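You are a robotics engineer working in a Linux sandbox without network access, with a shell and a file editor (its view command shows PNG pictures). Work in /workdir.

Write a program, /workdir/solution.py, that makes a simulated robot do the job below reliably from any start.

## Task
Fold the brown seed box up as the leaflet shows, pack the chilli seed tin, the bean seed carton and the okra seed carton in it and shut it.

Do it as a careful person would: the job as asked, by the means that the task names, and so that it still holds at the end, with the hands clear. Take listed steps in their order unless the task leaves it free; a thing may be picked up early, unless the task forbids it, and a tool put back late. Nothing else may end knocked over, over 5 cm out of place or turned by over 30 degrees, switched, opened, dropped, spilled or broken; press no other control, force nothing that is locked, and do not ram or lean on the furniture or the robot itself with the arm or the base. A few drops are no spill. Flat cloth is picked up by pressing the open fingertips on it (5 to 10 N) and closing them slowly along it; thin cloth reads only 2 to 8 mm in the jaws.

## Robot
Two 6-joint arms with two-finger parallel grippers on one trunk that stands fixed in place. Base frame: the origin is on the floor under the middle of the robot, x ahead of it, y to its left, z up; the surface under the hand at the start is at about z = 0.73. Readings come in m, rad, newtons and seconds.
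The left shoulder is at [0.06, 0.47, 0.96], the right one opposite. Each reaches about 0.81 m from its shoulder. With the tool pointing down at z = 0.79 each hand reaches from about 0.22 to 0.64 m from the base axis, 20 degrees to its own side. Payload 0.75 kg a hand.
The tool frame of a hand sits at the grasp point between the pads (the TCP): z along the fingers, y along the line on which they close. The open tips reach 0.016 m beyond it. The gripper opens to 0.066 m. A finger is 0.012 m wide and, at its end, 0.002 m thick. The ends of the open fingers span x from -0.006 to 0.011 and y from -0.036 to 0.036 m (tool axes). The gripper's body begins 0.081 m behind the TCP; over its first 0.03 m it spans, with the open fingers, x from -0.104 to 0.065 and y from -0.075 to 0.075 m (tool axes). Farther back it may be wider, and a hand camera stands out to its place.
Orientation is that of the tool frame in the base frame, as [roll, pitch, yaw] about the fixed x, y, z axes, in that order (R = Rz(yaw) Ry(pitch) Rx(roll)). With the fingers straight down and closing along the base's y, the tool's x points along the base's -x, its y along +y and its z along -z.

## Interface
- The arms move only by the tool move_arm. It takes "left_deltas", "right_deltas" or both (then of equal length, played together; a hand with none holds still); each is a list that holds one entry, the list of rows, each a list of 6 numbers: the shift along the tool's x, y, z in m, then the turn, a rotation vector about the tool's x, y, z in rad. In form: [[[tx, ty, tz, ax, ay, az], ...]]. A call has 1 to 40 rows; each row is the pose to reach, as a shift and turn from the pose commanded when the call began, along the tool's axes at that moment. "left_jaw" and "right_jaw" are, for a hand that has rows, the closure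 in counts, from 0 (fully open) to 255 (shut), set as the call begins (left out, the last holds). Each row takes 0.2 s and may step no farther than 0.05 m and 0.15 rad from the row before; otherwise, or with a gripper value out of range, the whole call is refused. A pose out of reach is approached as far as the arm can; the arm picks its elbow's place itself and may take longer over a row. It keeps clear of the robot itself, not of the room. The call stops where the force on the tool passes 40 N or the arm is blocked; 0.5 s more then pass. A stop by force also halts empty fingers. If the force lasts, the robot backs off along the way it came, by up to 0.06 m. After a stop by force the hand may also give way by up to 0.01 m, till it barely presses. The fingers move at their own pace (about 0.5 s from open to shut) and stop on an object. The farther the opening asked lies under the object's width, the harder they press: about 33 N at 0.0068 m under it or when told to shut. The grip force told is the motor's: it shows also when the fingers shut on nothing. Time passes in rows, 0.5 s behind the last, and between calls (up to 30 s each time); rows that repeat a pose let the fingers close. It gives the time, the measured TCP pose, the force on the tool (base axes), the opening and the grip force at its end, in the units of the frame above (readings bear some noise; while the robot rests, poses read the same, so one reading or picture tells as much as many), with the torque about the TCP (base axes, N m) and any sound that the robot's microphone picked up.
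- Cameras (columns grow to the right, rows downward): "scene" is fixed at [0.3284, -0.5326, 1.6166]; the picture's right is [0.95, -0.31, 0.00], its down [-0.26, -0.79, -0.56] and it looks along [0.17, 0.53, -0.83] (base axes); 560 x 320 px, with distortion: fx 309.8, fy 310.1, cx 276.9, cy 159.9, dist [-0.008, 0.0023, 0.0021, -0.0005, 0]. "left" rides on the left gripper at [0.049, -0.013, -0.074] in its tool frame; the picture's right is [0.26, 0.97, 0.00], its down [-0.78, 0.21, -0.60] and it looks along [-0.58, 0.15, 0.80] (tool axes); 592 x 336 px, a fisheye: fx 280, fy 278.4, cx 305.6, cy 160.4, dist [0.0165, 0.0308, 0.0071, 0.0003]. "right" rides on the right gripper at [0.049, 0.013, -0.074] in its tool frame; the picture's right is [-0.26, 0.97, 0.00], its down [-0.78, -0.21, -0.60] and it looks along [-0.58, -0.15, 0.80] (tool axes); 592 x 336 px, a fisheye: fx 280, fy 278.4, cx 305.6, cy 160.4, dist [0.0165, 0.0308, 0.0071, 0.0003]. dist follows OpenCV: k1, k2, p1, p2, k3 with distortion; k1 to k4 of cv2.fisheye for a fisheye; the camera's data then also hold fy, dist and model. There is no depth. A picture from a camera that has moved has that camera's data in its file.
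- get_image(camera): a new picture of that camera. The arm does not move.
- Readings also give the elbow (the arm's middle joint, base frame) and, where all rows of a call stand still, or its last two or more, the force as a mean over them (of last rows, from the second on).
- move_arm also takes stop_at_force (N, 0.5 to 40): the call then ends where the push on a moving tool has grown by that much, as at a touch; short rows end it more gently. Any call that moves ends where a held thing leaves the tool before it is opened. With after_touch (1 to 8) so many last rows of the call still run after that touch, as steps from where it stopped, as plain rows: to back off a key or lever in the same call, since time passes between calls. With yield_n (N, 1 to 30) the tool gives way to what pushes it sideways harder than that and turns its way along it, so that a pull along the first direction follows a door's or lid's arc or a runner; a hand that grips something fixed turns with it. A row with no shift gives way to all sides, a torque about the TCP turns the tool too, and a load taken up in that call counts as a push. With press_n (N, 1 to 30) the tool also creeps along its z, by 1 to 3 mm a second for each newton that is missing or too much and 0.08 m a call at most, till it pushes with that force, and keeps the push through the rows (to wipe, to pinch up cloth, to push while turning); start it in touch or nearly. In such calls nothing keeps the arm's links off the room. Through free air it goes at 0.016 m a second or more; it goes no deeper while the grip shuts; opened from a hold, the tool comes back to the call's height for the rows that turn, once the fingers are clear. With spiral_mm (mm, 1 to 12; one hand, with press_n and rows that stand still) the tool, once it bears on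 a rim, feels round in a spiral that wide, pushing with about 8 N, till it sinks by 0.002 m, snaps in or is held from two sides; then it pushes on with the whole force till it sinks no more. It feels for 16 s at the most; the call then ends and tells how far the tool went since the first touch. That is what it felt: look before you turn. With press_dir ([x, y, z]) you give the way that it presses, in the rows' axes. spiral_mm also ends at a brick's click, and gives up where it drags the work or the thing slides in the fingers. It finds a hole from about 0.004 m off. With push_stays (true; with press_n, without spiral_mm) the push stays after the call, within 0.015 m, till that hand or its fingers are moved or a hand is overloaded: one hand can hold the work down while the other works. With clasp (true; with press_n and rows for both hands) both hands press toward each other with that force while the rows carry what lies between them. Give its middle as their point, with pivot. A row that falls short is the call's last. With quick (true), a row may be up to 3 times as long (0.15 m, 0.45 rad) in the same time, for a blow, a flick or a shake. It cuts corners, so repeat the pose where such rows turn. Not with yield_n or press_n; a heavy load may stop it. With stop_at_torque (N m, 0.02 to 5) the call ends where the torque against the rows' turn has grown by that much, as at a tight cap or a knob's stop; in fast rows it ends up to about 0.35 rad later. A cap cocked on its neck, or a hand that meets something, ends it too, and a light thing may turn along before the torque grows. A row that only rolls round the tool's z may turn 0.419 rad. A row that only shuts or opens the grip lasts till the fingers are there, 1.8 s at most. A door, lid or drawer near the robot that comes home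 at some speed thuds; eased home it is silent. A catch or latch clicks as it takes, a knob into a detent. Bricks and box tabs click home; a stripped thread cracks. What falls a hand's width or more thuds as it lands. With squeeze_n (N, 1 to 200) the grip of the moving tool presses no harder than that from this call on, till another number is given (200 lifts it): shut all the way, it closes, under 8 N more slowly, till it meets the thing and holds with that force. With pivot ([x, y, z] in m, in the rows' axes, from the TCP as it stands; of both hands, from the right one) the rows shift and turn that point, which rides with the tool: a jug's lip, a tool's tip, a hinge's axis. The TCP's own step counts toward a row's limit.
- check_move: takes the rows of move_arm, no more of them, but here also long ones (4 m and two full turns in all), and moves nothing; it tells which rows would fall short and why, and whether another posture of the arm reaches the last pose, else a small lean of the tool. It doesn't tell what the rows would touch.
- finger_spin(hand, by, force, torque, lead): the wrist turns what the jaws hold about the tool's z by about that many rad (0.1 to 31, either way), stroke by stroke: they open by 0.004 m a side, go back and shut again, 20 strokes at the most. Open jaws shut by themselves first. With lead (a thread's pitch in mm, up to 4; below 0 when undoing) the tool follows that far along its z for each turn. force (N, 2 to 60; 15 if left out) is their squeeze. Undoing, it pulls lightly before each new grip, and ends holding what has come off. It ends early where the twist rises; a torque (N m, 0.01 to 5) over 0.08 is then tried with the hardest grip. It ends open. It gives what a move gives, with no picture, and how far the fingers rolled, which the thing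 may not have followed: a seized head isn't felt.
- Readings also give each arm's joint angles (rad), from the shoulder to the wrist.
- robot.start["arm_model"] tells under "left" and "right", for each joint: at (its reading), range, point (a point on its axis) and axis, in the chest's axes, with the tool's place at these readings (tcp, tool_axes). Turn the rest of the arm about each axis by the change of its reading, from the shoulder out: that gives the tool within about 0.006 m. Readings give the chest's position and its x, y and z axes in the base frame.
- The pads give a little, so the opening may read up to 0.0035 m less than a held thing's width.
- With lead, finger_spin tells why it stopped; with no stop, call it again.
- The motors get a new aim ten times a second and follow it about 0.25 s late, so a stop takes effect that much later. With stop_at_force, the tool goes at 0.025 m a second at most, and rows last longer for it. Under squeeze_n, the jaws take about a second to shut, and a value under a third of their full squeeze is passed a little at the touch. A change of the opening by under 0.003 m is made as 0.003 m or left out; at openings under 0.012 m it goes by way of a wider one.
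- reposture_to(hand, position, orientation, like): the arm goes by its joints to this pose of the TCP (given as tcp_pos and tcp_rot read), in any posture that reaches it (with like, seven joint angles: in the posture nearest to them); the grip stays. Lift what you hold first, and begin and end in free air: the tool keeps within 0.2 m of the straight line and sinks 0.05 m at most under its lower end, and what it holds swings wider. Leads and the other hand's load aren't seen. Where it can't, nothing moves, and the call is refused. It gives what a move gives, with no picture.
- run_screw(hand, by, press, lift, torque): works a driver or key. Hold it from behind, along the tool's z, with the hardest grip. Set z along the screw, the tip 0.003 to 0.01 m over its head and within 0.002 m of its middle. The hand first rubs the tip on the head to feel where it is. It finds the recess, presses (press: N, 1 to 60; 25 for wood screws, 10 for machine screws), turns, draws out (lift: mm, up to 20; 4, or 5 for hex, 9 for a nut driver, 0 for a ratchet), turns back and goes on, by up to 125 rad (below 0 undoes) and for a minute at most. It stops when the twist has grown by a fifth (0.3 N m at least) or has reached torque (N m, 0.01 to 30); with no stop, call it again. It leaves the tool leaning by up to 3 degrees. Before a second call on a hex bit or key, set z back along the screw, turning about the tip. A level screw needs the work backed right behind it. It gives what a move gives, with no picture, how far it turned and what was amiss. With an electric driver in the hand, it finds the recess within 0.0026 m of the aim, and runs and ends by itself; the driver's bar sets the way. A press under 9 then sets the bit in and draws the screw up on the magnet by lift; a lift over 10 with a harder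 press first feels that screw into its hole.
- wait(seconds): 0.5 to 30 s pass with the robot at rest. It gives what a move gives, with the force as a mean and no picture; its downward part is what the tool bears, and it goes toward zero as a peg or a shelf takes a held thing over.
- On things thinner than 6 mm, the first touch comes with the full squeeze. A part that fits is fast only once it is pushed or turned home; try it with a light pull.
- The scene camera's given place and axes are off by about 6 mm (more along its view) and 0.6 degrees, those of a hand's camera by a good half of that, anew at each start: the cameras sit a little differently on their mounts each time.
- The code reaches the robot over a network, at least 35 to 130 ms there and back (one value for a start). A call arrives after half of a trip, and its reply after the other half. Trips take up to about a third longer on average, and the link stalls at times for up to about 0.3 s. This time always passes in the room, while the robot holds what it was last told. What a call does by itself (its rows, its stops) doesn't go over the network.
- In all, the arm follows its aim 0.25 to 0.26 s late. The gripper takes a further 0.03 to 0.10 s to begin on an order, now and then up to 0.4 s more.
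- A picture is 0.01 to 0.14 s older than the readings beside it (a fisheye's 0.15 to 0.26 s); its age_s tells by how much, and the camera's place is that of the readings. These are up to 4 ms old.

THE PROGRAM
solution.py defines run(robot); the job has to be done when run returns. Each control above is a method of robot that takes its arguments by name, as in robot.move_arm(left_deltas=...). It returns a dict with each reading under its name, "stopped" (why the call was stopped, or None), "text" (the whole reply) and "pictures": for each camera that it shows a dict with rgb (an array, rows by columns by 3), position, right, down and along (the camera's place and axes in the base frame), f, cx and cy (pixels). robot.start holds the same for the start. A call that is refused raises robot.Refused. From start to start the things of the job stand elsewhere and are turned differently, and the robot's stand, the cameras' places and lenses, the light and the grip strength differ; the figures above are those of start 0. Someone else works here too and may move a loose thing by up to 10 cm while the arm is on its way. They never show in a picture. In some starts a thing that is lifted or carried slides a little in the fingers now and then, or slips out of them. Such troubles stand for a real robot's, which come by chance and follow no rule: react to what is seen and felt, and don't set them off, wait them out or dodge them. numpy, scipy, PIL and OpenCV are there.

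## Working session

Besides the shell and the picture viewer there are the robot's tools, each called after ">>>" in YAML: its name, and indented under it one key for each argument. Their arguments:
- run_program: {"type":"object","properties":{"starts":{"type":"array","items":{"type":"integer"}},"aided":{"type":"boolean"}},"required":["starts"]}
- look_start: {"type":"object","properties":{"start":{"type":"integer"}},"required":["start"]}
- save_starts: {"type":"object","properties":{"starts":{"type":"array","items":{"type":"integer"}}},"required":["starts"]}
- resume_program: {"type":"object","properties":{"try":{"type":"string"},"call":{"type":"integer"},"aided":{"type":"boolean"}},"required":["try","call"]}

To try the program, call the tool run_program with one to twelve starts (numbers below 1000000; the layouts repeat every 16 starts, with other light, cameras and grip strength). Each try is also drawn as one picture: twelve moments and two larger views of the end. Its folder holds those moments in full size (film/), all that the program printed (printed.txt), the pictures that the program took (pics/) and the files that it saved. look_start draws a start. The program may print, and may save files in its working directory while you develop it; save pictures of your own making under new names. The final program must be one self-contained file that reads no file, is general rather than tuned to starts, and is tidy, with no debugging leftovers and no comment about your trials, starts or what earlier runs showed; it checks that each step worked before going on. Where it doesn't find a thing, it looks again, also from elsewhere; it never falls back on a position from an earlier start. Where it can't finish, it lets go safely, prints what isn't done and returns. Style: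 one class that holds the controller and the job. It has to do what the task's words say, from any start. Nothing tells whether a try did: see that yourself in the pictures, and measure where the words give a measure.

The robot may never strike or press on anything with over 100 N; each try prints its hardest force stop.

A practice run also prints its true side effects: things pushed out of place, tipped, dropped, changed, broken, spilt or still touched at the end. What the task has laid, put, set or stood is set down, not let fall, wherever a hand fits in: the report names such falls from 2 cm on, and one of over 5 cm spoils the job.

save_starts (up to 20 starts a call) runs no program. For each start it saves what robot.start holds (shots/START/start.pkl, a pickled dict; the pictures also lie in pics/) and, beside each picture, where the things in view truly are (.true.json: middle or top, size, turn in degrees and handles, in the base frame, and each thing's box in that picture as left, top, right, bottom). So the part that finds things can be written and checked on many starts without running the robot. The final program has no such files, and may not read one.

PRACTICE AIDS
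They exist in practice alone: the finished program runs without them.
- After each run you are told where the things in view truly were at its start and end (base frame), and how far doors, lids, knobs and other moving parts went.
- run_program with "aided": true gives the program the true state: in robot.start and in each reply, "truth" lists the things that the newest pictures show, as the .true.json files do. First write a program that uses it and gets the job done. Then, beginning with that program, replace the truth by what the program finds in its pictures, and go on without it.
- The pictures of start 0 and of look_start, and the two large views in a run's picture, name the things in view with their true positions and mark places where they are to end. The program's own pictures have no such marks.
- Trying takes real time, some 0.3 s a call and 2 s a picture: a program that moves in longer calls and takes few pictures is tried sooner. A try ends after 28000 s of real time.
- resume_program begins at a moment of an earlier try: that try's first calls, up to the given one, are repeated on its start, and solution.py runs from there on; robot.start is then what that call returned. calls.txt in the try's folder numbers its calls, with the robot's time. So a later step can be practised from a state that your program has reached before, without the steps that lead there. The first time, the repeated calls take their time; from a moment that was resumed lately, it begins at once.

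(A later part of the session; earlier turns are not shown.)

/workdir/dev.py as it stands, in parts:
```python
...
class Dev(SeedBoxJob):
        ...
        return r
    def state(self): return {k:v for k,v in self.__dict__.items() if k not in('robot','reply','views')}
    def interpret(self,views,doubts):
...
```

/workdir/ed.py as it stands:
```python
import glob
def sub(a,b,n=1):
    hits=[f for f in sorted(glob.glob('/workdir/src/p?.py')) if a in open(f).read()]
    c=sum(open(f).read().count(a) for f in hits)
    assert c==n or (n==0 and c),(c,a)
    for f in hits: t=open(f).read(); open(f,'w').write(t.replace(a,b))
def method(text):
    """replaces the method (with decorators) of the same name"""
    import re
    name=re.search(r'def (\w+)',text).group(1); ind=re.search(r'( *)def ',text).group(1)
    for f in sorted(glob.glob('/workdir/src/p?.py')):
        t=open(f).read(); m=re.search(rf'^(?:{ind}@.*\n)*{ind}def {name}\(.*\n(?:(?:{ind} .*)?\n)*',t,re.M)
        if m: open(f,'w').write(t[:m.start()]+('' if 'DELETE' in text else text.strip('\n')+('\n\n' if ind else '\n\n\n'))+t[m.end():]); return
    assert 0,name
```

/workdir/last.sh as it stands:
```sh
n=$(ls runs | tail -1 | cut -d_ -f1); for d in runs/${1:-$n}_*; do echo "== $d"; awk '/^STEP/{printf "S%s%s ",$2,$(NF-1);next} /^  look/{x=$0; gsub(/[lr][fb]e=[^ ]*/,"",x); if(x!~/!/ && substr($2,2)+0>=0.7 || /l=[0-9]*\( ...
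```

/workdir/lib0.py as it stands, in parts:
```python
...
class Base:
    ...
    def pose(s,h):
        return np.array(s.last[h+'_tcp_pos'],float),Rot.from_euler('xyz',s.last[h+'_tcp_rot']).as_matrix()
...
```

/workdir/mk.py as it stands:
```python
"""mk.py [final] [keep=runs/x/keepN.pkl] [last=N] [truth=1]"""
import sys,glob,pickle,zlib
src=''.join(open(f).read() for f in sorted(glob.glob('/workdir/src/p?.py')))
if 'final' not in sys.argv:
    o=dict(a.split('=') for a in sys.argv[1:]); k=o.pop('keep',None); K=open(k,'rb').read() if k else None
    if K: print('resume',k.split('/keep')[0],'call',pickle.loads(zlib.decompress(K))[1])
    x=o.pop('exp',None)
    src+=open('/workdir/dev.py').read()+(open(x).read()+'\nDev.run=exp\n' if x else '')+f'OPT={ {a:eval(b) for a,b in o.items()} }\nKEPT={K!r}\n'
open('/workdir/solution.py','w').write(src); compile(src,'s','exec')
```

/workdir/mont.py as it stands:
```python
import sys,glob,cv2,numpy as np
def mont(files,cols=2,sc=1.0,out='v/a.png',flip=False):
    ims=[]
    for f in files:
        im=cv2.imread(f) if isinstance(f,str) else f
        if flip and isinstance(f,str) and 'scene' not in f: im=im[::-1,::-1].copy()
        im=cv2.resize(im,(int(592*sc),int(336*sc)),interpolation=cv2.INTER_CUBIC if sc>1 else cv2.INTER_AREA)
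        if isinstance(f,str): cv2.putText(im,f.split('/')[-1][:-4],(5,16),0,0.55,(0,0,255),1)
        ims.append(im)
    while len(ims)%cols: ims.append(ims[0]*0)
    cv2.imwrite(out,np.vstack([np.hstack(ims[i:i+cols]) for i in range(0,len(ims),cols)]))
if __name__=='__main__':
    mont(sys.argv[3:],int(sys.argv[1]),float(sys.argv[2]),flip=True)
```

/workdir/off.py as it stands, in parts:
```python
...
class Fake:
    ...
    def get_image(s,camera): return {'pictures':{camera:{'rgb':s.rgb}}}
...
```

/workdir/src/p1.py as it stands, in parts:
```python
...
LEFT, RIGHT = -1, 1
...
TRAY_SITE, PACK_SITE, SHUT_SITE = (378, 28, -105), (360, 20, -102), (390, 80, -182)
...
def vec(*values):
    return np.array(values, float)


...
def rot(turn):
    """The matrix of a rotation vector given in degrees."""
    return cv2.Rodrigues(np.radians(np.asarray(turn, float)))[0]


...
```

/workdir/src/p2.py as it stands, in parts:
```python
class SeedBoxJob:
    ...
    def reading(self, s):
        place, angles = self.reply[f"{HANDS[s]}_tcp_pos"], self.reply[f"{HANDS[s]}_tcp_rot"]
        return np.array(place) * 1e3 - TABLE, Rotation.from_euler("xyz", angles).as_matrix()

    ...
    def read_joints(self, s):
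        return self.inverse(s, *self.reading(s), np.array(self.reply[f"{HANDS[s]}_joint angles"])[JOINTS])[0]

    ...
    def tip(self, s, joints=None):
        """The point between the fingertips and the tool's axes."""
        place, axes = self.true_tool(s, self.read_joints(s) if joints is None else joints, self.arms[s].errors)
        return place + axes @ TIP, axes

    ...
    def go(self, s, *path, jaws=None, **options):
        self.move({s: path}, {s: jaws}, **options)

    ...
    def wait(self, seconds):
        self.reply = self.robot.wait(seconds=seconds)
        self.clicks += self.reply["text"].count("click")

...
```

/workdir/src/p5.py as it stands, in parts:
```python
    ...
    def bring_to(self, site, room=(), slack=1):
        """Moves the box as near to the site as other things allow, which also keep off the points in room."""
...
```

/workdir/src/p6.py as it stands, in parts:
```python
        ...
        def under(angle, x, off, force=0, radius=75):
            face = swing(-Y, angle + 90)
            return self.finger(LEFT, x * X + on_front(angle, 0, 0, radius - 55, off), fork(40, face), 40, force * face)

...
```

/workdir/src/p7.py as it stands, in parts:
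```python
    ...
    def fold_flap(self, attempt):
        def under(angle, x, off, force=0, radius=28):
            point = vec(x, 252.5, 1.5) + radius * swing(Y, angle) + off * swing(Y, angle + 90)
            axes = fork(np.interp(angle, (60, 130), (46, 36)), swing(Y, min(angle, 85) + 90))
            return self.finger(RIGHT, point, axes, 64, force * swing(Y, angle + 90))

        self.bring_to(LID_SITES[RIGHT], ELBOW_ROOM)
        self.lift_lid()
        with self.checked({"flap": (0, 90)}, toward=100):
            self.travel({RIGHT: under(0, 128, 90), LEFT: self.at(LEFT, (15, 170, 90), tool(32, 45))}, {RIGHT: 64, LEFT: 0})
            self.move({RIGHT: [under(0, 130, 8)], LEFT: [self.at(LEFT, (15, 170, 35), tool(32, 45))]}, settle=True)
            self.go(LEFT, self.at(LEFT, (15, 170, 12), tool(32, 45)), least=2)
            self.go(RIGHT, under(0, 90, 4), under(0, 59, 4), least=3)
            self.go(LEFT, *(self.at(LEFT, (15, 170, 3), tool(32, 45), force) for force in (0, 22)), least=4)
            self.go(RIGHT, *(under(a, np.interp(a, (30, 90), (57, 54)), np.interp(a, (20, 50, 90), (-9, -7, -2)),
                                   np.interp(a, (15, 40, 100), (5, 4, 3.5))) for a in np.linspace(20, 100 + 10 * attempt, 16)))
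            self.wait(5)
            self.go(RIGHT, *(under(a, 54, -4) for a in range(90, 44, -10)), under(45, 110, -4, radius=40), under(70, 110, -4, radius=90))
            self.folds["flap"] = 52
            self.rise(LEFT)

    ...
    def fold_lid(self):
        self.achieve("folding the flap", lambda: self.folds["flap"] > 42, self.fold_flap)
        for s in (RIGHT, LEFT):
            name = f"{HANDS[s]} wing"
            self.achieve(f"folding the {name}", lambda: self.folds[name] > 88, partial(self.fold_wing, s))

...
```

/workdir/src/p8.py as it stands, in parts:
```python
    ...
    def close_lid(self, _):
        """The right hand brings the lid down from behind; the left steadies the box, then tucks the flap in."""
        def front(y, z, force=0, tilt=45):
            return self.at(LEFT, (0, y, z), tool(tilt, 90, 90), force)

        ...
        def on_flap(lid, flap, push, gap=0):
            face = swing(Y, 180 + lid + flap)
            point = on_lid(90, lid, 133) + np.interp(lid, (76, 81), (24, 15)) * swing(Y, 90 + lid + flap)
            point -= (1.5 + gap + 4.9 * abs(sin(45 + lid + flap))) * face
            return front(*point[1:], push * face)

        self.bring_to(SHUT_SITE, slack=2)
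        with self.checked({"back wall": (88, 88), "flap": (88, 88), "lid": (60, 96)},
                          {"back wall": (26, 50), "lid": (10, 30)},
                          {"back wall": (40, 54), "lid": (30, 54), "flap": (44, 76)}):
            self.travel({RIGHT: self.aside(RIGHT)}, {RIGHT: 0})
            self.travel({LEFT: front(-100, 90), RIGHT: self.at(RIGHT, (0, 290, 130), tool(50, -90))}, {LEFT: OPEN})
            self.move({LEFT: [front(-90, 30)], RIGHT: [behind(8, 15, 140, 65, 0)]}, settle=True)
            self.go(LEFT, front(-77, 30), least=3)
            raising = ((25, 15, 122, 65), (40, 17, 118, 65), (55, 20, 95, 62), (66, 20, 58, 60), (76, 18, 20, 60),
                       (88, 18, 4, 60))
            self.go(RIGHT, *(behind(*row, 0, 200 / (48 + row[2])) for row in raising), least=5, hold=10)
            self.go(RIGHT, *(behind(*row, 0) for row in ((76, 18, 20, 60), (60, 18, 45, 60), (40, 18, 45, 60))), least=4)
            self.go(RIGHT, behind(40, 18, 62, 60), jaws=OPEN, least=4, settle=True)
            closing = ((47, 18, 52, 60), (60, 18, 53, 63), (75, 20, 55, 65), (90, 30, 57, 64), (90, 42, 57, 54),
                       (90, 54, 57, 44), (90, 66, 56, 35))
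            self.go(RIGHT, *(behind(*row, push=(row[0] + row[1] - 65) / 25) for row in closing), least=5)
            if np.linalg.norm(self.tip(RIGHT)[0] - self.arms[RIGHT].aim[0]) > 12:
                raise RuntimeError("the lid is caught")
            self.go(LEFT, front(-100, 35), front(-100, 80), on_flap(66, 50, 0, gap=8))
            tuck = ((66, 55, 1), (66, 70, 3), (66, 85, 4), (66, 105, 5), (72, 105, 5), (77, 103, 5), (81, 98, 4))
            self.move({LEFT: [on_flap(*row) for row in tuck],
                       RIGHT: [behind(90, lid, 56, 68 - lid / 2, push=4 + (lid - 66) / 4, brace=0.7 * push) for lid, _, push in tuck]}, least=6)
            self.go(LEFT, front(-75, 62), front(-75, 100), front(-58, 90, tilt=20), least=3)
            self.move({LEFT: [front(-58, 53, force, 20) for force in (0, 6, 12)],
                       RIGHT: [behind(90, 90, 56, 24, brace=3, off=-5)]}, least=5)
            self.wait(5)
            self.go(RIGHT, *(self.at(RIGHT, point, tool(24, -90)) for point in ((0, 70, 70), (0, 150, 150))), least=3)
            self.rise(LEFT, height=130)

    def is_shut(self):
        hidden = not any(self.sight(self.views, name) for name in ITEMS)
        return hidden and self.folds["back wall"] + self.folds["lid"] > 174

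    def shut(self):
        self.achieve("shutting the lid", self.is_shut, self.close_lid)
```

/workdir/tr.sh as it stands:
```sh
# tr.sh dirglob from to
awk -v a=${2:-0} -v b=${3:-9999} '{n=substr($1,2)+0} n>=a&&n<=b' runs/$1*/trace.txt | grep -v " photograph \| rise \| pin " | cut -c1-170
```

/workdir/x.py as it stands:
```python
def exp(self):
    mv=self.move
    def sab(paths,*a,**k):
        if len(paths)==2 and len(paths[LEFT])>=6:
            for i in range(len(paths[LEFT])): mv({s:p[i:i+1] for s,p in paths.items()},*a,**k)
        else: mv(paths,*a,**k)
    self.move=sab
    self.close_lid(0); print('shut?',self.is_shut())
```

```bash
cd /workdir && cat > e1.py <<'E'
from ed import *
sub('''            self.go(LEFT, front(-100, 35), front(-100, 80), on_flap(66, 50, 0, gap=8))
            tuck = ((66, 55, 1), (66, 70, 3), (66, 85, 4), (66, 105, 5), (72, 105, 5), (77, 103, 5), (81, 98, 4))
''','''            flap = min(self.folds["flap"], 55)
            self.go(LEFT, front(-100, 35), front(-115, 140 - flap), on_flap(66, flap, 0, gap=25), on_flap(66, flap, 0, gap=8))
            tuck = [(66, a, 1 + 5 * t) for a, t in np.linspace((flap, 0), (122, 1), 5)]
            tuck += [(72, 120, 6), (77, 115, 5), (81, 103, 4)]
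''')
sub('''{"back wall": (40, 54), "lid": (30, 54), "flap": (44, 76)}''','''{"back wall": (40, 54), "lid": (30, 60), "flap": (-24, 80)}''')
E
python3 e1.py; sed -i "s/if k not in('robot','reply','views')/if k not in('robot','reply','views','move')/" dev.py; python3 mk.py keep=runs/076_start323/keep11.pkl exp=x.py; grep -n "look\|STEP" runs/076_start323/out.txt | tail -32 | head -14; sed -n 400,408p runs/076_start323/calls.txt | cut -c1-100
```

```text
resume runs/076_start323 call 378
23:  look14 q0.89 #218 [ 389.    33.2 -101.8] err [-5.   2.2  0.2] wt=52(50)
25:  look15 q0.81 #240 [ 384.6   33.4 -100.3] err [-5.4  2.4 -0.3] fw=90(90) wt=82(81) iw=98(98) ls=90(90) rs=90(90) rfe=90(90)
26:STEP 6 folding the flap and the wings #240 t=554
27:  look16 q0.71 #249 [ 334.6   87.1 -111.6] err [-5.4  2.1 -0.6]
28:  look17 q0.84 #264 [ 334.2   82.2 -111.3] err [-4.8  1.2 -0.3] l=12(13)
29:  look18 q0.85 #276 [ 332.8   85.4 -111.7] err [-5.2  1.4  0.3] f=50(51)
30:  look19 q0.88 #287 [ 331.4   85.9 -111.7] err [-5.6  1.9  0.3] l=7(9) rw=96(96)
31:  look20 q0.87 #296 [ 330.1   71.3 -101.7] err [-4.9  2.3  0.3]
32:  look21 q0.94 #307 [ 326.5   67.5 -102.3] err [-5.5  1.5 -0.3] lw=93(93)
33:STEP 7 folding the back wall #307 t=744
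34:  look22 q0.93 #316 [ 358.9   20.9 -101.8] err [-5.1  1.9  0.2]
35:  look23 q0.88 #330 [ 354.5   22.5 -101.1] err [-5.5  2.5 -0.1] bw=33 l=15 rbe=88(85)
36:STEP 8 packing the okra seed carton #330 t=810
37:  look24 q0.89 #348 [ 350.4   23.9 -100.9] err [-4.6  1.9  0.1] rbe=89(85)
400 977.5 s move_arm
401 983.0 s wait
402 985.2 s move_arm
403 987.1 s move_arm
404 995.7 s move_arm
405 996.5 s move_arm
406 996.5 s get_image
407 996.6 s get_image
408 1000.0 s move_arm
```

>>> resume_program:
  try: "runs/076_start323"
  call: 378
  aided: true

```text
start 323: the program ran to its end; ended at 1002 s after 36 calls; force stops 0; side effects: none; picture: runs/078_start323/film.png
truly, at the start (base frame, m): brown seed box middle [0.348, 0.059, 0.731], turned -46.0 degrees; chilli seed tin middle [0.336, 0.298, 0.74], turned -112.0 degrees; brown seed box inside top [0.349, 0.06, 0.733], turned -46.0 degrees; bean seed carton middle [0.29, -0.266, 0.74], turned -103.0 degrees; okra seed carton middle [0.384, -0.312, 0.74], turned -104.0 degrees; brown seed box right front ear middle [0.358, -0.092, 0.731], turned to -0.0 degrees (shut 90.0, open 0.0); brown seed box left side middle [0.267, 0.142, 0.731], turned to 0.0 degrees (shut 90.0, open 0.0); brown seed box left back ear middle [0.336, 0.208, 0.731], turned to 0.0 degrees (shut 90.0, open 0.0); brown seed box back wall middle [0.416, 0.126, 0.731], turned to -0.0 degrees (shut 90.0, open 0.0); brown seed box right side middle [0.428, -0.024, 0.731], turned to 0.0 degrees (shut 90.0, open 0.0); brown seed box front wall middle [0.279, -0.008, 0.731], turned to -0.0 degrees (shut 90.0, open 0.0); brown seed box left front ear middle [0.197, 0.074, 0.731], turned to -0.0 degrees (shut 90.0, open 0.0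); brown seed box inner wall middle [0.24, -0.045, 0.731], turned to 0.0 degrees (shut 90.0, open 0.0); brown seed box wall top middle [0.259, -0.027, 0.731], turned to -0.0 degrees (shut 90.0, open 0.0); brown seed box left lid wing middle [0.41, 0.266, 0.731], turned to 0.0 degrees (shut 90.0, open 0.0); brown seed box lid middle [0.481, 0.189, 0.731], turned to -0.0 degrees (shut 90.0, open 0.0)
truly, at the end (base frame, m): brown seed box middle [0.398, 0.08, 0.731], turned 179.0 degrees; chilli seed tin middle [0.431, 0.046, 0.743], turned 169.0 degrees; brown seed box inside top [0.398, 0.079, 0.733], turned 179.0 degrees; bean seed carton middle [0.363, 0.08, 0.743], turned 88.0 degrees; okra seed carton middle [0.441, 0.099, 0.743], turned 179.0 degrees; brown seed box lid flap middle [0.396, 0.014, 0.917], turned to -3.0 degrees (shut 90.0, open 0.0); brown seed box lid middle [0.396, -0.006, 0.833], turned to 53.9 degrees (shut 90.0, open 0.0); brown seed box right lid wing middle [0.311, 0.014, 0.831], turned to 94.9 degrees (shut 90.0, open 0.0); brown seed box left lid wing middle [0.483, 0.011, 0.831], turned to 91.9 degrees (shut 90.0, open 0.0); brown seed box wall top middle [0.399, 0.149, 0.78], turned to 79.9 degrees (shut 90.0, open 0.0); brown seed box right back ear middle [0.332, 0.012, 0.756], turned to 86.6 degrees (shut 90.0, open 0.0); brown seed box front wall middle [0.399, 0.152, 0.756], turned to 89.5 degrees (shut 90.0, open 0.0); brown seed box inner wall middle [0.399, 0.145, 0.757], turned to 99.2 degrees (shut 90.0, open 0.0); brown seed box back wall middle [0.396, -0.007, 0.75], turned to 50.0 degrees (shut 90.0, open 0.0); brown seed box left back ear middle [0.461, 0.01, 0.756], turned to 86.9 degrees (shut 90.0, open 0.0); brown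 seed box right side middle [0.306, 0.082, 0.756], turned to 89.5 degrees (shut 90.0, open 0.0)
truly, parts that move: brown seed box right front ear turns from 90 (shut) to 0 (open) degrees: -0 at the start, -0 to -0 on the way, -0 at the end; brown seed box left side turns from 90 (shut) to 0 (open) degrees: 0 at the start, 0 to 89.9 on the way, 89.9 at the end; brown seed box left back ear turns from 90 (shut) to 0 (open) degrees: 0 at the start, 0 to 90 on the way, 86.9 at the end; brown seed box back wall turns from 90 (shut) to 0 (open) degrees: -0 at the start, -0 to 90.5 on the way, 50 at the end; brown seed box right side turns from 90 (shut) to 0 (open) degrees: 0 at the start, 0 to 89.5 on the way, 89.5 at the end; brown seed box front wall turns from 90 (shut) to 0 (open) degrees: -0 at the start, -0 to 89.6 on the way, 89.5 at the end; brown seed box left front ear turns from 90 (shut) to 0 (open) degrees: -0 at the start, -0 to -0 on the way, -0 at the end; brown seed box inner wall turns from 90 (shut) to 0 (open) degrees: 0 at the start, 0 to 100.2 on the way, 99.2 at the end
```

```bash
cd /workdir && sh tr.sh 078 396 420; tail -5 runs/078*/out.txt
```

```text
#396 sab | r -1,48,54 e -1,-0,-1 F 7,12,5 w66 | box -8,1,0 t0 bw=90 l=66 lbe=90 rbe=90
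#397 sab | l 2,-75,103 e 2,2,-0 F 11,-5,4 w66 | box -8,1,0 t0 
#398 sab | l -0,-72,95 e -0,1,-1 F 10,-5,4 w66 | r -0,47,54 e -0,-1,-1 F 4,8,4 w66 | box -8,1,0 t0 
#399 sab | l -0,-69,87 e -0,0,-1 F 7,-7,5 w66 | r 2,46,53 e 2,-2,-1 F 3,5,4 w66 | box -7,1,0 t0 l=68 f=62
#400 sab | l -0,-65,81 e -0,-1,-2 F 10,-10,6 w66 | r 3,46,53 e 3,-2,-2 F 5,7,7 w66 | box -7,1,0 t0 bw=88 l=71 f=73
#401 sab | l -0,-60,80 e -0,-1,-1 F 10,-13,6 w66 | r 2,48,52 e 2,-0,-2 F 9,18,8 w66 | box -7,1,0 t0 bw=86 l=77 f=78
#402 sab | l -4,-56,81 e -4,-4,2 F 13,-21,10 w66 | r -0,50,52 e -0,2,-2 F 2,12,7 w66 | box -10,3,0 t2 
#403 sab | l -4,-56,78 e -4,-0,12 F 4,-15,18 w66 | r -2,51,50 e -2,4,-1 F 13,27,10 w66 | box -11,5,0 t0 f=77
#404 sab | l -5,-57,75 e -5,2,18 F 3,-17,25 w66 | r -4,51,50 e -4,5,2 F 14,30,16 w65 | box -11,5,0 t0 l=79 f=73
#405 sab | l -1,-60,61 e -1,4,6 F -4,-2,6 w66 | r 1,48,42 e 1,2,-3 F 6,14,9 w66 | box -8,4,0 t0 bw=89 l=85 f=47
#406 sab | l -1,-58,90 e -1,-0,0 F 11,-8,2 w66 | box -8,4,0 t0 f=41
#407 sab | l 0,-57,56 e 0,1,3 F -5,2,18 w66 | r 1,43,43 e 1,-2,2 F 7,11,2 w66 | box -8,-0,0 t0 l=90 f=8
#409 sab | r -1,149,152 e -1,-1,2 F -9,-10,-2 w66 | box -8,-0,0 t0 l=92 f=-30
#410 sab | l -0,-57,129 e -0,1,-1 F 2,-0,-7 w66 | box -8,-1,0 t0 bw=84 l=68 f=-4
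#414 sight okra pic2 [436.  99.] -2 q0.71 err [-5.  0.] -1
  look1 q0.33 #414 [ 390.7   82.3 -181.2] err [-7.3  2.3 -0.2] bw=89(50)! l=70(54)! f=88(-3)!
  look2 q0.33 #414 [ 390.8   82.3 -181.2] err [-7.2  2.3 -0.2] bw=26(50)! l=18(54)! f=49(-3)! lbe=89(87) rbe=86(87)
  look3 q0.86 #414 [ 392.6   81.8 -180.8] err [-5.4  1.8  0.2] bw=51(50) l=49(54) f=13(-3)! lw=89(92)
shut? False
END 414 1002.2 fw=90 wt=80 iw=99 bw=50 l=54 f=-3 ls=90 lbe=87 lw=92 rs=90 rbe=87 rw=95
```

```bash
cd /workdir && cat > x.py <<'E'
def exp(self):
    mv=self.move
    def sab(paths,*a,**k):
        if len(paths)==2 and len(paths[LEFT])>=6:
            for i in range(len(paths[LEFT])): mv({s:p[i:i+1] for s,p in paths.items()},*a,**k); self.robot.get_image(camera='left')
        else: mv(paths,*a,**k)
    self.move=sab
    self.close_lid(0); print('shut?',self.is_shut())
E
cat > e1.py <<'E'
from ed import *
sub("np.interp(lid, (76, 81), (24, 15))","np.interp(lid, (72, 81), (33, 15))")
E
python3 e1.py; python3 mk.py keep=runs/076_start323/keep11.pkl exp=x.py
```

```text
resume runs/076_start323 call 378
```

>>> resume_program:
  try: "runs/076_start323"
  call: 378
  aided: true

```text
start 323: the program ran to its end; ended at 1003 s after 44 calls; force stops 0; side effects: none; picture: runs/079_start323/film.png
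truly, at the start (base frame, m): brown seed box middle [0.348, 0.059, 0.731], turned -46.0 degrees; chilli seed tin middle [0.336, 0.298, 0.74], turned -112.0 degrees; brown seed box inside top [0.349, 0.06, 0.733], turned -46.0 degrees; bean seed carton middle [0.29, -0.266, 0.74], turned -103.0 degrees; okra seed carton middle [0.384, -0.312, 0.74], turned -104.0 degrees; brown seed box right front ear middle [0.358, -0.092, 0.731], turned to -0.0 degrees (shut 90.0, open 0.0); brown seed box left side middle [0.267, 0.142, 0.731], turned to 0.0 degrees (shut 90.0, open 0.0); brown seed box left back ear middle [0.336, 0.208, 0.731], turned to 0.0 degrees (shut 90.0, open 0.0); brown seed box back wall middle [0.416, 0.126, 0.731], turned to -0.0 degrees (shut 90.0, open 0.0); brown seed box right side middle [0.428, -0.024, 0.731], turned to 0.0 degrees (shut 90.0, open 0.0); brown seed box front wall middle [0.279, -0.008, 0.731], turned to -0.0 degrees (shut 90.0, open 0.0); brown seed box left front ear middle [0.197, 0.074, 0.731], turned to -0.0 degrees (shut 90.0, open 0.0); brown seed box inner wall middle [0.24, -0.045, 0.731], turned to 0.0 degrees (shut 90.0, open 0.0); brown seed box wall top middle [0.259, -0.027, 0.731], turned to -0.0 degrees (shut 90.0, open 0.0); brown seed box left lid wing middle [0.41, 0.266, 0.731], turned to 0.0 degrees (shut 90.0, open 0.0); brown seed box lid middle [0.481, 0.189, 0.731], turned to -0.0 degrees (shut 90.0, open 0.0)
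truly, at the end (base frame, m): brown seed box wall top middle [0.396, 0.15, 0.78], turned to 79.9 degrees (shut 90.0, open 0.0); brown seed box back wall middle [0.394, 0.009, 0.756], turned to 87.5 degrees (shut 90.0, open 0.0); brown seed box front wall middle [0.396, 0.153, 0.756], turned to 89.5 degrees (shut 90.0, open 0.0); brown seed box inner wall middle [0.396, 0.146, 0.757], turned to 99.1 degrees (shut 90.0, open 0.0); brown seed box lid flap middle [0.396, 0.141, 0.755], turned to 85.3 degrees (shut 90.0, open 0.0); brown seed box lid middle [0.395, 0.074, 0.777], turned to 94.4 degrees (shut 90.0, open 0.0); brown seed box left side middle [0.487, 0.08, 0.756], turned to 89.9 degrees (shut 90.0, open 0.0); brown seed box right side middle [0.304, 0.083, 0.756], turned to 89.5 degrees (shut 90.0, open 0.0); box leaflet middle [0.774, -0.065, 0.867], turned -101.0 degrees
truly, parts that move: brown seed box right front ear turns from 90 (shut) to 0 (open) degrees: -0 at the start, -0 to -0 on the way, -0 at the end; brown seed box left side turns from 90 (shut) to 0 (open) degrees: 0 at the start, 0 to 89.9 on the way, 89.9 at the end; brown seed box left back ear turns from 90 (shut) to 0 (open) degrees: 0 at the start, 0 to 90 on the way, 89.4 at the end; brown seed box back wall turns from 90 (shut) to 0 (open) degrees: -0 at the start, -0 to 90.5 on the way, 87.5 at the end; brown seed box right side turns from 90 (shut) to 0 (open) degrees: 0 at the start, 0 to 89.5 on the way, 89.5 at the end; brown seed box front wall turns from 90 (shut) to 0 (open) degrees: -0 at the start, -0 to 89.9 on the way, 89.5 at the end; brown seed box left front ear turns from 90 (shut) to 0 (open) degrees: -0 at the start, -0 to -0 on the way, -0 at the end; brown seed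 box inner wall turns from 90 (shut) to 0 (open) degrees: 0 at the start, 0 to 100.3 on the way, 99.1 at the end
```

```bash
cd /workdir && sh tr.sh 079 396 420; tail -2 runs/079*/out.txt; ls runs/079*/pics/*.png; cat off.py | head -40
```

```text
#396 sab | r -0,47,55 e -0,-1,0 F 8,11,5 w66 | box -6,1,0 t0 bw=90 l=65 lbe=90 rbe=90
#397 sab | l 2,-83,99 e 2,2,-1 F 9,-6,4 w66 | box -6,1,0 t0 
#398 sab | l 0,-81,92 e 0,0,-1 F 8,-5,5 w66 | r -0,47,55 e -0,-1,-0 F 1,3,5 w66 | box -6,1,0 t0 
#400 sab | l 1,-75,80 e 1,-0,-2 F 9,-6,6 w66 | r 2,47,54 e 2,-1,-1 F 6,9,4 w66 | box -6,2,0 t0 l=68 f=63
#402 sab | l 1,-69,73 e 1,-0,-3 F 10,-8,5 w66 | r 2,47,53 e 2,-1,-1 F 9,15,5 w66 | box -6,2,0 t0 bw=89 l=70 f=79
#404 sab | l -1,-61,72 e -1,-1,0 F 7,-13,8 w66 | r 2,48,52 e 2,0,-2 F 11,18,7 w66 | box -6,2,0 t0 bw=86 l=76 f=88
#406 sab | l 2,-49,70 e 2,2,-0 F 10,-11,5 w66 | r 2,48,52 e 2,0,-2 F 2,9,5 w66 | box -6,2,0 t0 l=74 f=125
#408 sab | l 3,-49,60 e 3,5,3 F 1,-2,3 w66 | r 2,44,53 e 2,-3,2 F 9,15,7 w66 | box -7,-1,-1 t0 bw=88 l=73 f=130
#410 sab | l 2,-54,58 e 2,5,2 F -3,1,-1 w66 | r 2,43,50 e 2,-3,3 F 6,12,10 w66 | box -7,-1,-1 t0 l=75 f=126
#412 sab | l 2,-62,55 e 2,2,0 F -9,1,-5 w66 | r 2,45,44 e 2,-1,-1 F 6,10,8 w66 | box -6,1,-1 t0 bw=87 l=85 f=108
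#414 sab | l 0,-59,90 e 0,-1,0 F 9,-7,1 w66 | box -5,2,-1 t0 l=90 f=89
#415 sab | l 3,-60,47 e 3,-2,-6 F -6,6,14 w66 | r 1,42,45 e 1,-4,4 F 9,14,3 w66 | box -6,-1,0 t0 l=94 f=86
#417 sab | r -1,149,152 e -1,-1,2 F -9,-11,-3 w66 | box -5,-2,0 t0 
#418 sab | l -1,-58,129 e -1,-0,-1 F 0,-1,-8 w66 | box -5,-2,0 t0 
shut? True
END 422 1003.0 fw=90 wt=80 iw=99 bw=88 l=94 f=85 ls=90 lbe=89 lw=92 rs=90 rbe=89 rw=95
runs/079_start323/pics/431_right.png
runs/079_start323/pics/440_left.png
runs/079_start323/pics/441_right.png
runs/079_start323/pics/453_left.png
runs/079_start323/pics/455_left.png
runs/079_start323/pics/457_left.png
runs/079_start323/pics/459_left.png
runs/079_start323/pics/461_left.png
runs/079_start323/pics/463_left.png
runs/079_start323/pics/465_left.png
runs/079_start323/pics/467_left.png
runs/079_start323/pics/476_left.png
runs/079_start323/pics/477_right.png
"""offline helpers"""
import pickle,glob,sys,time,numpy as np
exec(''.join(open(f).read() for f in sorted(glob.glob('/workdir/src/p?.py'))))
from mont import mont
np.set_printoptions(precision=2,suppress=True,linewidth=200)
class Fake:
    Refused=KeyError
    def __init__(s,start): s.start=start
    def get_image(s,camera): return {'pictures':{camera:{'rgb':s.rgb}}}
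def mkview(j,s,rgb,joints=None):
    j.robot.rgb=rgb; v=SeedBoxJob.snap(j,s)
    if joints is not None: v.joints=joints
    return v
def overlay(j,v,sc=1,reach=3):
    im=cv2.resize(v.rgb[...,::-1],None,fx=sc,fy=sc,interpolation=cv2.INTER_CUBIC)
    m=j.match(v,j.camera(v),placed(j.pose,j.folds),EDGED,reach)
    for p,a,o,st in zip(m.pixels,m.across,m.offsets,m.strength):
        cv2.circle(im,tuple(((p+.5)*sc*8-4).astype(int)),10,(0,255,0) if st>.3 and abs(o)<2 else (0,0,255),-1,cv2.LINE_AA,3)
    cs=cv2.findContours((cv2.resize(j.arms[v.s].clear,None,fx=sc,fy=sc)<.5).astype(np.uint8),0,1)[0]; cv2.drawContours(im,cs,-1,(255,128,0))
    return im[::-1,::-1].copy()
def flatpose(T):
    T={t['name'].replace('brown seed box','').strip():t for t in T}
    M={'':(0,0),'right front ear':(115.7,-97.3),'left front ear':(-115.7,-97.3),'right back ear':(115.7,95),'left back ear':(-115.7,95),'right side':(115.7,0),'left side':(-115.7,0),'lid':(0,186.2),'lid flap':(0,272.2),'front wall':(0,-95.7),'back wall':(0,95.7),'inner wall':(0,-150.1),'wall top':(0,-123.2),'right lid wing':(105.2,189.1),'left lid wing':(-105.2,189.1)}
    a=np.array([complex(*M[n]) for n in M if n in T]);b=np.array([complex(*T[n]['centre'][:2])*1e3 for n in M if n in T])
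    r=((b-b.mean())*(a-a.mean()).conj()).sum(); r/=abs(r); o=b.mean()-r*a.mean()
    return vec(o.real,o.imag,np.degrees(np.angle(r)))
def load(d):
    L=pickle.load(open(d+'/log.pkl','rb')); j=SeedBoxJob.__new__(SeedBoxJob); j.__dict__.update(L['state']); j.robot=Fake(None); j.read_joints=lambda s:None
    def view(i):
        p=L['pics'][i]; v=mkview(j,p['s'],cv2.imdecode(p['png'],1),p['joints']); j.develop(v); v.T=p['T']; v.n=p['n']; return v
    return j,view,L
```

```bash
cd /workdir && cat > e1.py <<'E'
from ed import *
sub("np.interp(lid, (72, 81), (33, 15))","np.interp(lid, (72, 81), (32, 15))")
sub("(90, 54, 57, 44), (90, 66, 56, 35))","(90, 54, 57, 44), (90, 63, 56, 37))")
sub('''            flap = min(self.folds["flap"], 55)
            self.go(LEFT, front(-100, 35), front(-115, 140 - flap), on_flap(66, flap, 0, gap=25), on_flap(66, flap, 0, gap=8))
            tuck = [(66, a, 1 + 5 * t) for a, t in np.linspace((flap, 0), (122, 1), 5)]
            tuck += [(72, 120, 6), (77, 115, 5), (81, 103, 4)]
''','''            flap = self.folds["flap"]
            self.go(LEFT, front(-100, 35), front(-115, 140 - flap), on_flap(63, flap, 0, 25), on_flap(63, flap, 0, 8))
            tuck = [*np.linspace((63, flap, 1), (65, 114, 4.5), 5), (72, 113, 4), (77, 108, 3), (81, 100, 3)]
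''')
sub("np.linspace(20, 100 + 10 * attempt, 16)","np.linspace(20, 122 + 6 * attempt, 20)")
sub('''for a in range(90, 44, -10)), under(45, 110, -4, radius=40), under(70, 110, -4, radius=90))
            self.folds["flap"] = 52''','''for a in range(110, 59, -10)), under(55, 110, -4, radius=40), under(70, 110, -4, radius=90))
            self.folds["flap"] = 66''')
sub('self.folds["flap"] > 42','self.folds["flap"] > 56')
E
python3 e1.py; python3 mk.py keep=runs/076_start323/keep6.pkl
```

```text
resume runs/076_start323 call 240
```

>>> resume_program:
  try: "runs/076_start323"
  call: 240
  aided: true

```text
start 323: the program ran to its end; ended at 997 s after 165 calls; force stops 0; side effects: none; picture: runs/080_start323/film.png
truly, at the start (base frame, m): brown seed box middle [0.348, 0.059, 0.731], turned -46.0 degrees; chilli seed tin middle [0.336, 0.298, 0.74], turned -112.0 degrees; brown seed box inside top [0.349, 0.06, 0.733], turned -46.0 degrees; bean seed carton middle [0.29, -0.266, 0.74], turned -103.0 degrees; okra seed carton middle [0.384, -0.312, 0.74], turned -104.0 degrees; brown seed box right front ear middle [0.358, -0.092, 0.731], turned to -0.0 degrees (shut 90.0, open 0.0); brown seed box left side middle [0.267, 0.142, 0.731], turned to 0.0 degrees (shut 90.0, open 0.0); brown seed box left back ear middle [0.336, 0.208, 0.731], turned to 0.0 degrees (shut 90.0, open 0.0); brown seed box back wall middle [0.416, 0.126, 0.731], turned to -0.0 degrees (shut 90.0, open 0.0); brown seed box right side middle [0.428, -0.024, 0.731], turned to 0.0 degrees (shut 90.0, open 0.0); brown seed box front wall middle [0.279, -0.008, 0.731], turned to -0.0 degrees (shut 90.0, open 0.0); brown seed box left front ear middle [0.197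, 0.074, 0.731], turned to -0.0 degrees (shut 90.0, open 0.0); brown seed box inner wall middle [0.24, -0.045, 0.731], turned to 0.0 degrees (shut 90.0, open 0.0); brown seed box wall top middle [0.259, -0.027, 0.731], turned to -0.0 degrees (shut 90.0, open 0.0); brown seed box left lid wing middle [0.41, 0.266, 0.731], turned to 0.0 degrees (shut 90.0, open 0.0); brown seed box lid middle [0.481, 0.189, 0.731], turned to -0.0 degrees (shut 90.0, open 0.0)
truly, at the end (base frame, m): brown seed box inside top [0.393, 0.08, 0.733], turned 179.0 degrees; brown seed box wall top middle [0.394, 0.15, 0.78], turned to 79.6 degrees (shut 90.0, open 0.0); brown seed box back wall middle [0.392, 0.009, 0.756], turned to 87.6 degrees (shut 90.0, open 0.0); brown seed box front wall middle [0.394, 0.153, 0.756], turned to 89.5 degrees (shut 90.0, open 0.0); brown seed box inner wall middle [0.394, 0.146, 0.757], turned to 99.4 degrees (shut 90.0, open 0.0); brown seed box lid flap middle [0.393, 0.142, 0.754], turned to 84.7 degrees (shut 90.0, open 0.0); brown seed box lid middle [0.393, 0.074, 0.776], turned to 95.1 degrees (shut 90.0, open 0.0); brown seed box left side middle [0.484, 0.081, 0.756], turned to 89.9 degrees (shut 90.0, open 0.0); brown seed box right side middle [0.301, 0.082, 0.756], turned to 89.7 degrees (shut 90.0, open 0.0); box leaflet middle [0.774, -0.065, 0.867], turned -101.0 degrees
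truly, parts that move: brown seed box right front ear turns from 90 (shut) to 0 (open) degrees: -0 at the start, -27.2 to 148 on the way, 89.6 at the end; brown seed box left side turns from 90 (shut) to 0 (open) degrees: 0 at the start, 0 to 150.6 on the way, 89.9 at the end; brown seed box left back ear turns from 90 (shut) to 0 (open) degrees: 0 at the start, -38.2 to 148 on the way, 89.4 at the end; brown seed box back wall turns from 90 (shut) to 0 (open) degrees: -0 at the start, -3.2 to 90.5 on the way, 87.6 at the end; brown seed box right side turns from 90 (shut) to 0 (open) degrees: 0 at the start, 0 to 147.6 on the way, 89.7 at the end; brown seed box front wall turns from 90 (shut) to 0 (open) degrees: -0 at the start, -0 to 90 on the way, 89.5 at the end; brown seed box left front ear turns from 90 (shut) to 0 (open) degrees: -0 at the start, -37.7 to 148.2 on the way, 89.6 at the end; brown seed box inner wall turns from 90 (shut) to 0 (open) degrees: 0 at the start, 0 to 109.4 on the way, 99.4 at the end
```

```bash
cd /workdir && sh last.sh; grep "fold_flap\|close_lid" runs/080*/trace.txt | cut -c1-160
```

```text
== runs/080_start323
S6#241 
  look0 q0.67 #250 [ 334.1   87.8 -111.4] err [-4.9  1.8 -0.4] fw=90(90) wt=82(81) iw=98(98) ls=90(90) lfe=90(90) lbe=86(85) rs=90(90) rfe=90 rbe=85(84)
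  look1 q0.67 #265 [ 333.3   83.7 -110.8] err [-4.7  1.7  0.2] l=13(13)
S7#308 S8#331 S9#346 S10#361 S11#376 
The box is folded, packed and shut.
END 405 996.9 fw=90 wt=80 iw=99 bw=88 l=95 f=85 ls=90 lfe=90 lbe=89 lw=92 rs=90 rfe=90 rbe=89 rw=96
#266 fold_flap | r 109,280,113 e 3,-1,-1 F -2,2,4 w66 | l -15,170,91 e 0,0,1 F -6,-15,3 w0 | box -0,5,-0 t0 
#267 fold_flap | r 109,282,30 e 1,1,-2 F 6,-7,4 w66 | l -15,168,36 e 0,-2,1 F -0,-2,4 w0 | box -0,5,-0 t0 
#268 fold_flap | l -14,170,14 e 1,-0,2 F -5,-16,7 w0 | box -0,5,-0 t0 
#269 fold_flap | r 37,280,30 e 0,-1,2 F 14,-11,5 w66 | box -0,6,-0 t0 
#270 fold_flap | l -14,170,6 e 1,-0,3 F 2,10,18 w0 | box -2,3,-1 t5 bw=-2 l=10 f=10
#271 fold_flap | r 57,210,23 e 4,3,-4 F 0,8,-7 w66 | box -1,2,-0 t9 f=112
#273 fold_flap | r 103,257,91 e -1,1,1 F -4,2,-6 w66 | box -1,2,-0 t9 f=64
#386 close_lid | r 22,330,204 e 1,2,4 F -10,-7,1 w0 | box -5,1,0 t0 
#387 close_lid | l -0,-100,89 e -0,-0,-1 F -3,1,5 w66 | r 2,290,127 e 2,0,-3 F -1,-0,4 w0 | box -5,1,0 t0 
#388 close_lid | l 0,-91,29 e 0,-1,-1 F 8,-4,8 w66 | r -0,248,57 e -0,-1,-2 F 8,2,5 w0 | box -5,1,0 t0 
#389 close_lid | l 1,-78,30 e 1,-1,0 F 9,-5,6 w66 | box -5,1,0 t0 
#390 close_lid | r 2,72,53 e 2,-2,1 F 5,9,6 w0 | box -5,2,0 t0 bw=90 l=19 lbe=90 rbe=90
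#391 close_lid | r -1,135,66 e -1,-0,-1 F -2,-2,4 w0 | box -5,2,0 t0 bw=42 l=15 lbe=86 rbe=86
#392 close_lid | r 0,160,52 e 0,-0,-1 F -1,-3,5 w66 | box -5,2,0 t0 
#393 close_lid | r 0,49,56 e 0,-0,-0 F 8,12,5 w66 | box -5,2,0 t0 bw=90 l=63 lbe=90 rbe=90
#394 close_lid | l 3,-80,98 e 3,-1,-1 F 10,-6,5 w66 | box -5,2,0 t0 
#396 close_lid | l 1,-61,56 e 1,3,1 F -2,1,4 w66 | r 3,47,38 e 3,1,-6 F 7,12,5 w66 | box -5,4,0 t0 bw=87 l=90 f=89
#397 close_lid | l -0,-58,89 e -0,-0,-1 F 11,-8,2 w66 | box -5,4,0 t0 
#398 close_lid | l 4,-60,46 e 4,-2,-7 F -5,3,8 w66 | r 0,40,44 e 0,-5,3 F 7,12,1 w66 | box -5,-3,0 t0 l=95 f=85
#400 close_lid | r -2,146,154 e -2,-4,4 F -10,-10,-3 w66 | box -5,-3,0 t0 
```

```bash
cd /workdir && cat > x.py <<'E'
def exp(self):
    self.bring_to(SHUT_SITE)
    for s,d in PERT.items(): self.arms[s].errors[12:15]-=rot(Z*self.pose[2])@d
    lk=self.look
    def look(*a,**k):
        for s,d in PERT.items(): self.arms[s].errors[12:15]+=rot(Z*self.pose[2])@d
        del self.look; lk(*a,**k)
    self.look=look
    self.shut(); self.wait(30); self.look()
PERT={LEFT:vec(0,-4,3),RIGHT:vec(0,2,-3)}
E
python3 mk.py keep=runs/080_start323/keep11.pkl exp=x.py
```

```text
resume runs/080_start323 call 376
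```

>>> resume_program:
  try: "runs/080_start323"
  call: 376
  aided: true

```text
start 323: the program ran to its end; ended at 1031 s after 34 calls; force stops 0; side effects: none; picture: runs/081_start323/film.png
truly, at the start (base frame, m): brown seed box middle [0.348, 0.059, 0.731], turned -46.0 degrees; chilli seed tin middle [0.336, 0.298, 0.74], turned -112.0 degrees; brown seed box inside top [0.349, 0.06, 0.733], turned -46.0 degrees; bean seed carton middle [0.29, -0.266, 0.74], turned -103.0 degrees; okra seed carton middle [0.384, -0.312, 0.74], turned -104.0 degrees; brown seed box right front ear middle [0.358, -0.092, 0.731], turned to -0.0 degrees (shut 90.0, open 0.0); brown seed box left side middle [0.267, 0.142, 0.731], turned to 0.0 degrees (shut 90.0, open 0.0); brown seed box left back ear middle [0.336, 0.208, 0.731], turned to 0.0 degrees (shut 90.0, open 0.0); brown seed box back wall middle [0.416, 0.126, 0.731], turned to -0.0 degrees (shut 90.0, open 0.0); brown seed box right side middle [0.428, -0.024, 0.731], turned to 0.0 degrees (shut 90.0, open 0.0); brown seed box front wall middle [0.279, -0.008, 0.731], turned to -0.0 degrees (shut 90.0, open 0.0); brown seed box left front ear middle [0.197, 0.074, 0.731], turned to -0.0 degrees (shut 90.0, open 0.0); brown seed box inner wall middle [0.24, -0.045, 0.731], turned to 0.0 degrees (shut 90.0, open 0.0); brown seed box wall top middle [0.259, -0.027, 0.731], turned to -0.0 degrees (shut 90.0, open 0.0); brown seed box left lid wing middle [0.41, 0.266, 0.731], turned to 0.0 degrees (shut 90.0, open 0.0); brown seed box lid middle [0.481, 0.189, 0.731], turned to -0.0 degrees (shut 90.0, open 0.0)
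truly, at the end (base frame, m): brown seed box wall top middle [0.397, 0.148, 0.78], turned to 80.2 degrees (shut 90.0, open 0.0); brown seed box back wall middle [0.396, 0.007, 0.756], turned to 87.5 degrees (shut 90.0, open 0.0); brown seed box lid middle [0.397, 0.073, 0.778], turned to 94.1 degrees (shut 90.0, open 0.0); brown seed box front wall middle [0.397, 0.152, 0.756], turned to 89.5 degrees (shut 90.0, open 0.0); brown seed box inner wall middle [0.397, 0.145, 0.757], turned to 99.1 degrees (shut 90.0, open 0.0); brown seed box lid flap middle [0.397, 0.14, 0.756], turned to 85.2 degrees (shut 90.0, open 0.0); brown seed box right side middle [0.305, 0.081, 0.756], turned to 89.6 degrees (shut 90.0, open 0.0); brown seed box left side middle [0.488, 0.079, 0.756], turned to 89.9 degrees (shut 90.0, open 0.0); box leaflet middle [0.774, -0.065, 0.867], turned -101.0 degrees
truly, parts that move: brown seed box right front ear turns from 90 (shut) to 0 (open) degrees: -0 at the start, -0 to -0 on the way, -0 at the end; brown seed box left side turns from 90 (shut) to 0 (open) degrees: 0 at the start, 0 to 89.9 on the way, 89.9 at the end; brown seed box left back ear turns from 90 (shut) to 0 (open) degrees: 0 at the start, 0 to 90 on the way, 89.4 at the end; brown seed box back wall turns from 90 (shut) to 0 (open) degrees: -0 at the start, -2.7 to 90.5 on the way, 87.5 at the end; brown seed box right side turns from 90 (shut) to 0 (open) degrees: 0 at the start, 0 to 89.8 on the way, 89.6 at the end; brown seed box front wall turns from 90 (shut) to 0 (open) degrees: -0 at the start, -0 to 89.8 on the way, 89.5 at the end; brown seed box left front ear turns from 90 (shut) to 0 (open) degrees: -0 at the start, -0 to -0 on the way, -0 at the end; brown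 seed box inner wall turns from 90 (shut) to 0 (open) degrees: 0 at the start, 0 to 100.5 on the way, 99.1 at the end
```

```bash
cd /workdir && sh last.sh | tail -4; grep "close_lid" runs/081*/trace.txt | tail -n +5| cut -c1-160; sed -i 's/^PERT=.*/PERT={LEFT:vec(0,5,-3),RIGHT:vec(0,-4,3)}/' x.py; python3 mk.py keep=runs/080_start323/keep11.pkl exp=x.py
```

```text
== runs/081_start323
END 410 1031.1 fw=90 wt=80 iw=99 bw=88 l=94 f=85 ls=90 lbe=89 lw=92 rs=90 rbe=89 rw=96
#391 close_lid | r 2,72,53 e 2,-3,1 F 5,8,6 w0 | box -6,-3,-0 t0 bw=84 l=17 lbe=89 rbe=89
#392 close_lid | r -0,135,66 e -0,0,-2 F -3,-2,3 w0 | box -7,-3,-0 t0 bw=39 l=15 lbe=86 rbe=85
#393 close_lid | r 0,159,52 e 0,-1,-1 F -2,-3,4 w66 | box -7,-3,-0 t0 
#394 close_lid | r 1,47,57 e 1,-1,0 F 7,9,5 w66 | box -8,-3,-0 t0 bw=90 l=63 lbe=90 rbe=90
#395 close_lid | l 3,-81,98 e 3,-2,-1 F 9,-6,4 w66 | box -8,-3,-0 t0 
#397 close_lid | l 2,-61,57 e 2,4,2 F -3,4,4 w66 | r 5,46,37 e 5,1,-7 F 9,12,4 w66 | box -7,3,-0 t0 bw=88 l=94 f=86
#398 close_lid | l 1,-59,90 e 1,-1,-0 F 11,-8,1 w66 | box -7,3,-0 t0 
#399 close_lid | l 2,-59,50 e 2,-1,-3 F -3,4,13 w66 | r 1,40,44 e 1,-5,3 F 9,12,2 w66 | box -8,-1,-0 t0 
#401 close_lid | r -2,147,153 e -2,-3,3 F -9,-11,-3 w66 | box -8,-3,-0 t0 
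resume runs/080_start323 call 376
```

>>> resume_program:
  try: "runs/080_start323"
  call: 376
  aided: true

```text
start 323: the program ran to its end; ended at 1031 s after 34 calls; force stops 0; side effects: none; picture: runs/082_start323/film.png
truly, at the start (base frame, m): brown seed box middle [0.348, 0.059, 0.731], turned -46.0 degrees; chilli seed tin middle [0.336, 0.298, 0.74], turned -112.0 degrees; brown seed box inside top [0.349, 0.06, 0.733], turned -46.0 degrees; bean seed carton middle [0.29, -0.266, 0.74], turned -103.0 degrees; okra seed carton middle [0.384, -0.312, 0.74], turned -104.0 degrees; brown seed box right front ear middle [0.358, -0.092, 0.731], turned to -0.0 degrees (shut 90.0, open 0.0); brown seed box left side middle [0.267, 0.142, 0.731], turned to 0.0 degrees (shut 90.0, open 0.0); brown seed box left back ear middle [0.336, 0.208, 0.731], turned to 0.0 degrees (shut 90.0, open 0.0); brown seed box back wall middle [0.416, 0.126, 0.731], turned to -0.0 degrees (shut 90.0, open 0.0); brown seed box right side middle [0.428, -0.024, 0.731], turned to 0.0 degrees (shut 90.0, open 0.0); brown seed box front wall middle [0.279, -0.008, 0.731], turned to -0.0 degrees (shut 90.0, open 0.0); brown seed box left front ear middle [0.197, 0.074, 0.731], turned to -0.0 degrees (shut 90.0, open 0.0); brown seed box inner wall middle [0.24, -0.045, 0.731], turned to 0.0 degrees (shut 90.0, open 0.0); brown seed box wall top middle [0.259, -0.027, 0.731], turned to -0.0 degrees (shut 90.0, open 0.0); brown seed box left lid wing middle [0.41, 0.266, 0.731], turned to 0.0 degrees (shut 90.0, open 0.0); brown seed box lid middle [0.481, 0.189, 0.731], turned to -0.0 degrees (shut 90.0, open 0.0)
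truly, at the end (base frame, m): brown seed box wall top middle [0.397, 0.152, 0.78], turned to 79.7 degrees (shut 90.0, open 0.0); brown seed box back wall middle [0.397, 0.011, 0.756], turned to 87.5 degrees (shut 90.0, open 0.0); brown seed box front wall middle [0.397, 0.156, 0.756], turned to 89.5 degrees (shut 90.0, open 0.0); brown seed box inner wall middle [0.397, 0.149, 0.757], turned to 99.3 degrees (shut 90.0, open 0.0); brown seed box lid middle [0.397, 0.077, 0.778], turned to 93.7 degrees (shut 90.0, open 0.0); brown seed box lid flap middle [0.397, 0.144, 0.757], turned to 86.0 degrees (shut 90.0, open 0.0); brown seed box right side middle [0.305, 0.084, 0.756], turned to 89.6 degrees (shut 90.0, open 0.0); brown seed box left side middle [0.488, 0.084, 0.756], turned to 89.9 degrees (shut 90.0, open 0.0); box leaflet middle [0.774, -0.065, 0.867], turned -101.0 degrees
truly, parts that move: brown seed box right front ear turns from 90 (shut) to 0 (open) degrees: -0 at the start, -0 to -0 on the way, -0 at the end; brown seed box left side turns from 90 (shut) to 0 (open) degrees: 0 at the start, 0 to 89.9 on the way, 89.9 at the end; brown seed box left back ear turns from 90 (shut) to 0 (open) degrees: 0 at the start, 0 to 91.1 on the way, 89.4 at the end; brown seed box back wall turns from 90 (shut) to 0 (open) degrees: -0 at the start, -0 to 90.6 on the way, 87.5 at the end; brown seed box right side turns from 90 (shut) to 0 (open) degrees: 0 at the start, 0 to 89.6 on the way, 89.6 at the end; brown seed box front wall turns from 90 (shut) to 0 (open) degrees: -0 at the start, -0 to 90.5 on the way, 89.5 at the end; brown seed box left front ear turns from 90 (shut) to 0 (open) degrees: -0 at the start, -0 to -0 on the way, -0 at the end; brown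 seed box inner wall turns from 90 (shut) to 0 (open) degrees: 0 at the start, 0 to 100.3 on the way, 99.3 at the end
```

```bash
cd /workdir && sh last.sh | tail -4; grep "close_lid" runs/082*/trace.txt | tail -n +5| cut -c1-160
```

```text
== runs/082_start323
END 410 1030.9 fw=90 wt=80 iw=99 bw=88 l=94 f=86 ls=90 lbe=89 lw=92 rs=90 rbe=89 rw=96
#391 close_lid | r -1,72,58 e -1,-3,6 F 8,15,11 w0 | box -8,4,1 t0 bw=91 l=33 lbe=91 rbe=91
#392 close_lid | r -0,135,66 e -0,0,-2 F -2,-3,4 w0 | box -7,6,1 t0 bw=45 l=16 lbe=86 rbe=86
#393 close_lid | r 0,160,53 e 0,0,-1 F -2,-3,4 w66 | box -7,7,0 t0 
#394 close_lid | r -4,52,56 e -4,4,-1 F 9,15,7 w66 | box -10,3,1 t0 bw=90 l=62 lbe=90 rbe=90
#395 close_lid | l 3,-80,98 e 3,-1,-1 F 9,-5,4 w66 | box -7,-0,1 t0 
#397 close_lid | l 0,-63,55 e 0,1,-0 F -3,-1,4 w66 | r 1,47,42 e 1,1,-2 F 9,15,9 w66 | box -7,-2,0 t0 bw=86 l=84 f=124
#398 close_lid | l 0,-58,90 e 0,-0,-0 F 10,-8,1 w66 | box -6,-2,0 t0 l=87 f=91
#399 close_lid | l 3,-59,48 e 3,-1,-5 F -8,4,13 w66 | r 0,40,45 e 0,-5,4 F 10,12,2 w66 | box -7,-7,1 t0 bw=89 l=94 f=86
#401 close_lid | r -2,147,153 e -2,-3,3 F -9,-11,-3 w66 | box -7,-7,1 t0 
```

```bash
cd /workdir && cat > x.py <<'E'
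def exp(self):
    for s, arm in self.arms.items():
        arm.command, arm.joints, arm.settled = self.reading(s), self.read_joints(s), 0
        arm.aim = (*self.tip(s), np.zeros(3))
    self.pose=vec(392,82,-181)
    self.look({"back wall": (88, 88), "flap": (88, 88), "lid": (60, 96)},
                          {"back wall": (26, 50), "lid": (10, 30)},
                          {"back wall": (40, 54), "lid": (30, 60), "flap": (44, 80)},{"back wall": (44, 54), "lid": (46, 60), "flap": (-24, 24)})
    self.shut()
E
python3 mk.py keep=runs/076_start323/keep11.pkl exp=x.py
```

```text
resume runs/076_start323 call 378
```

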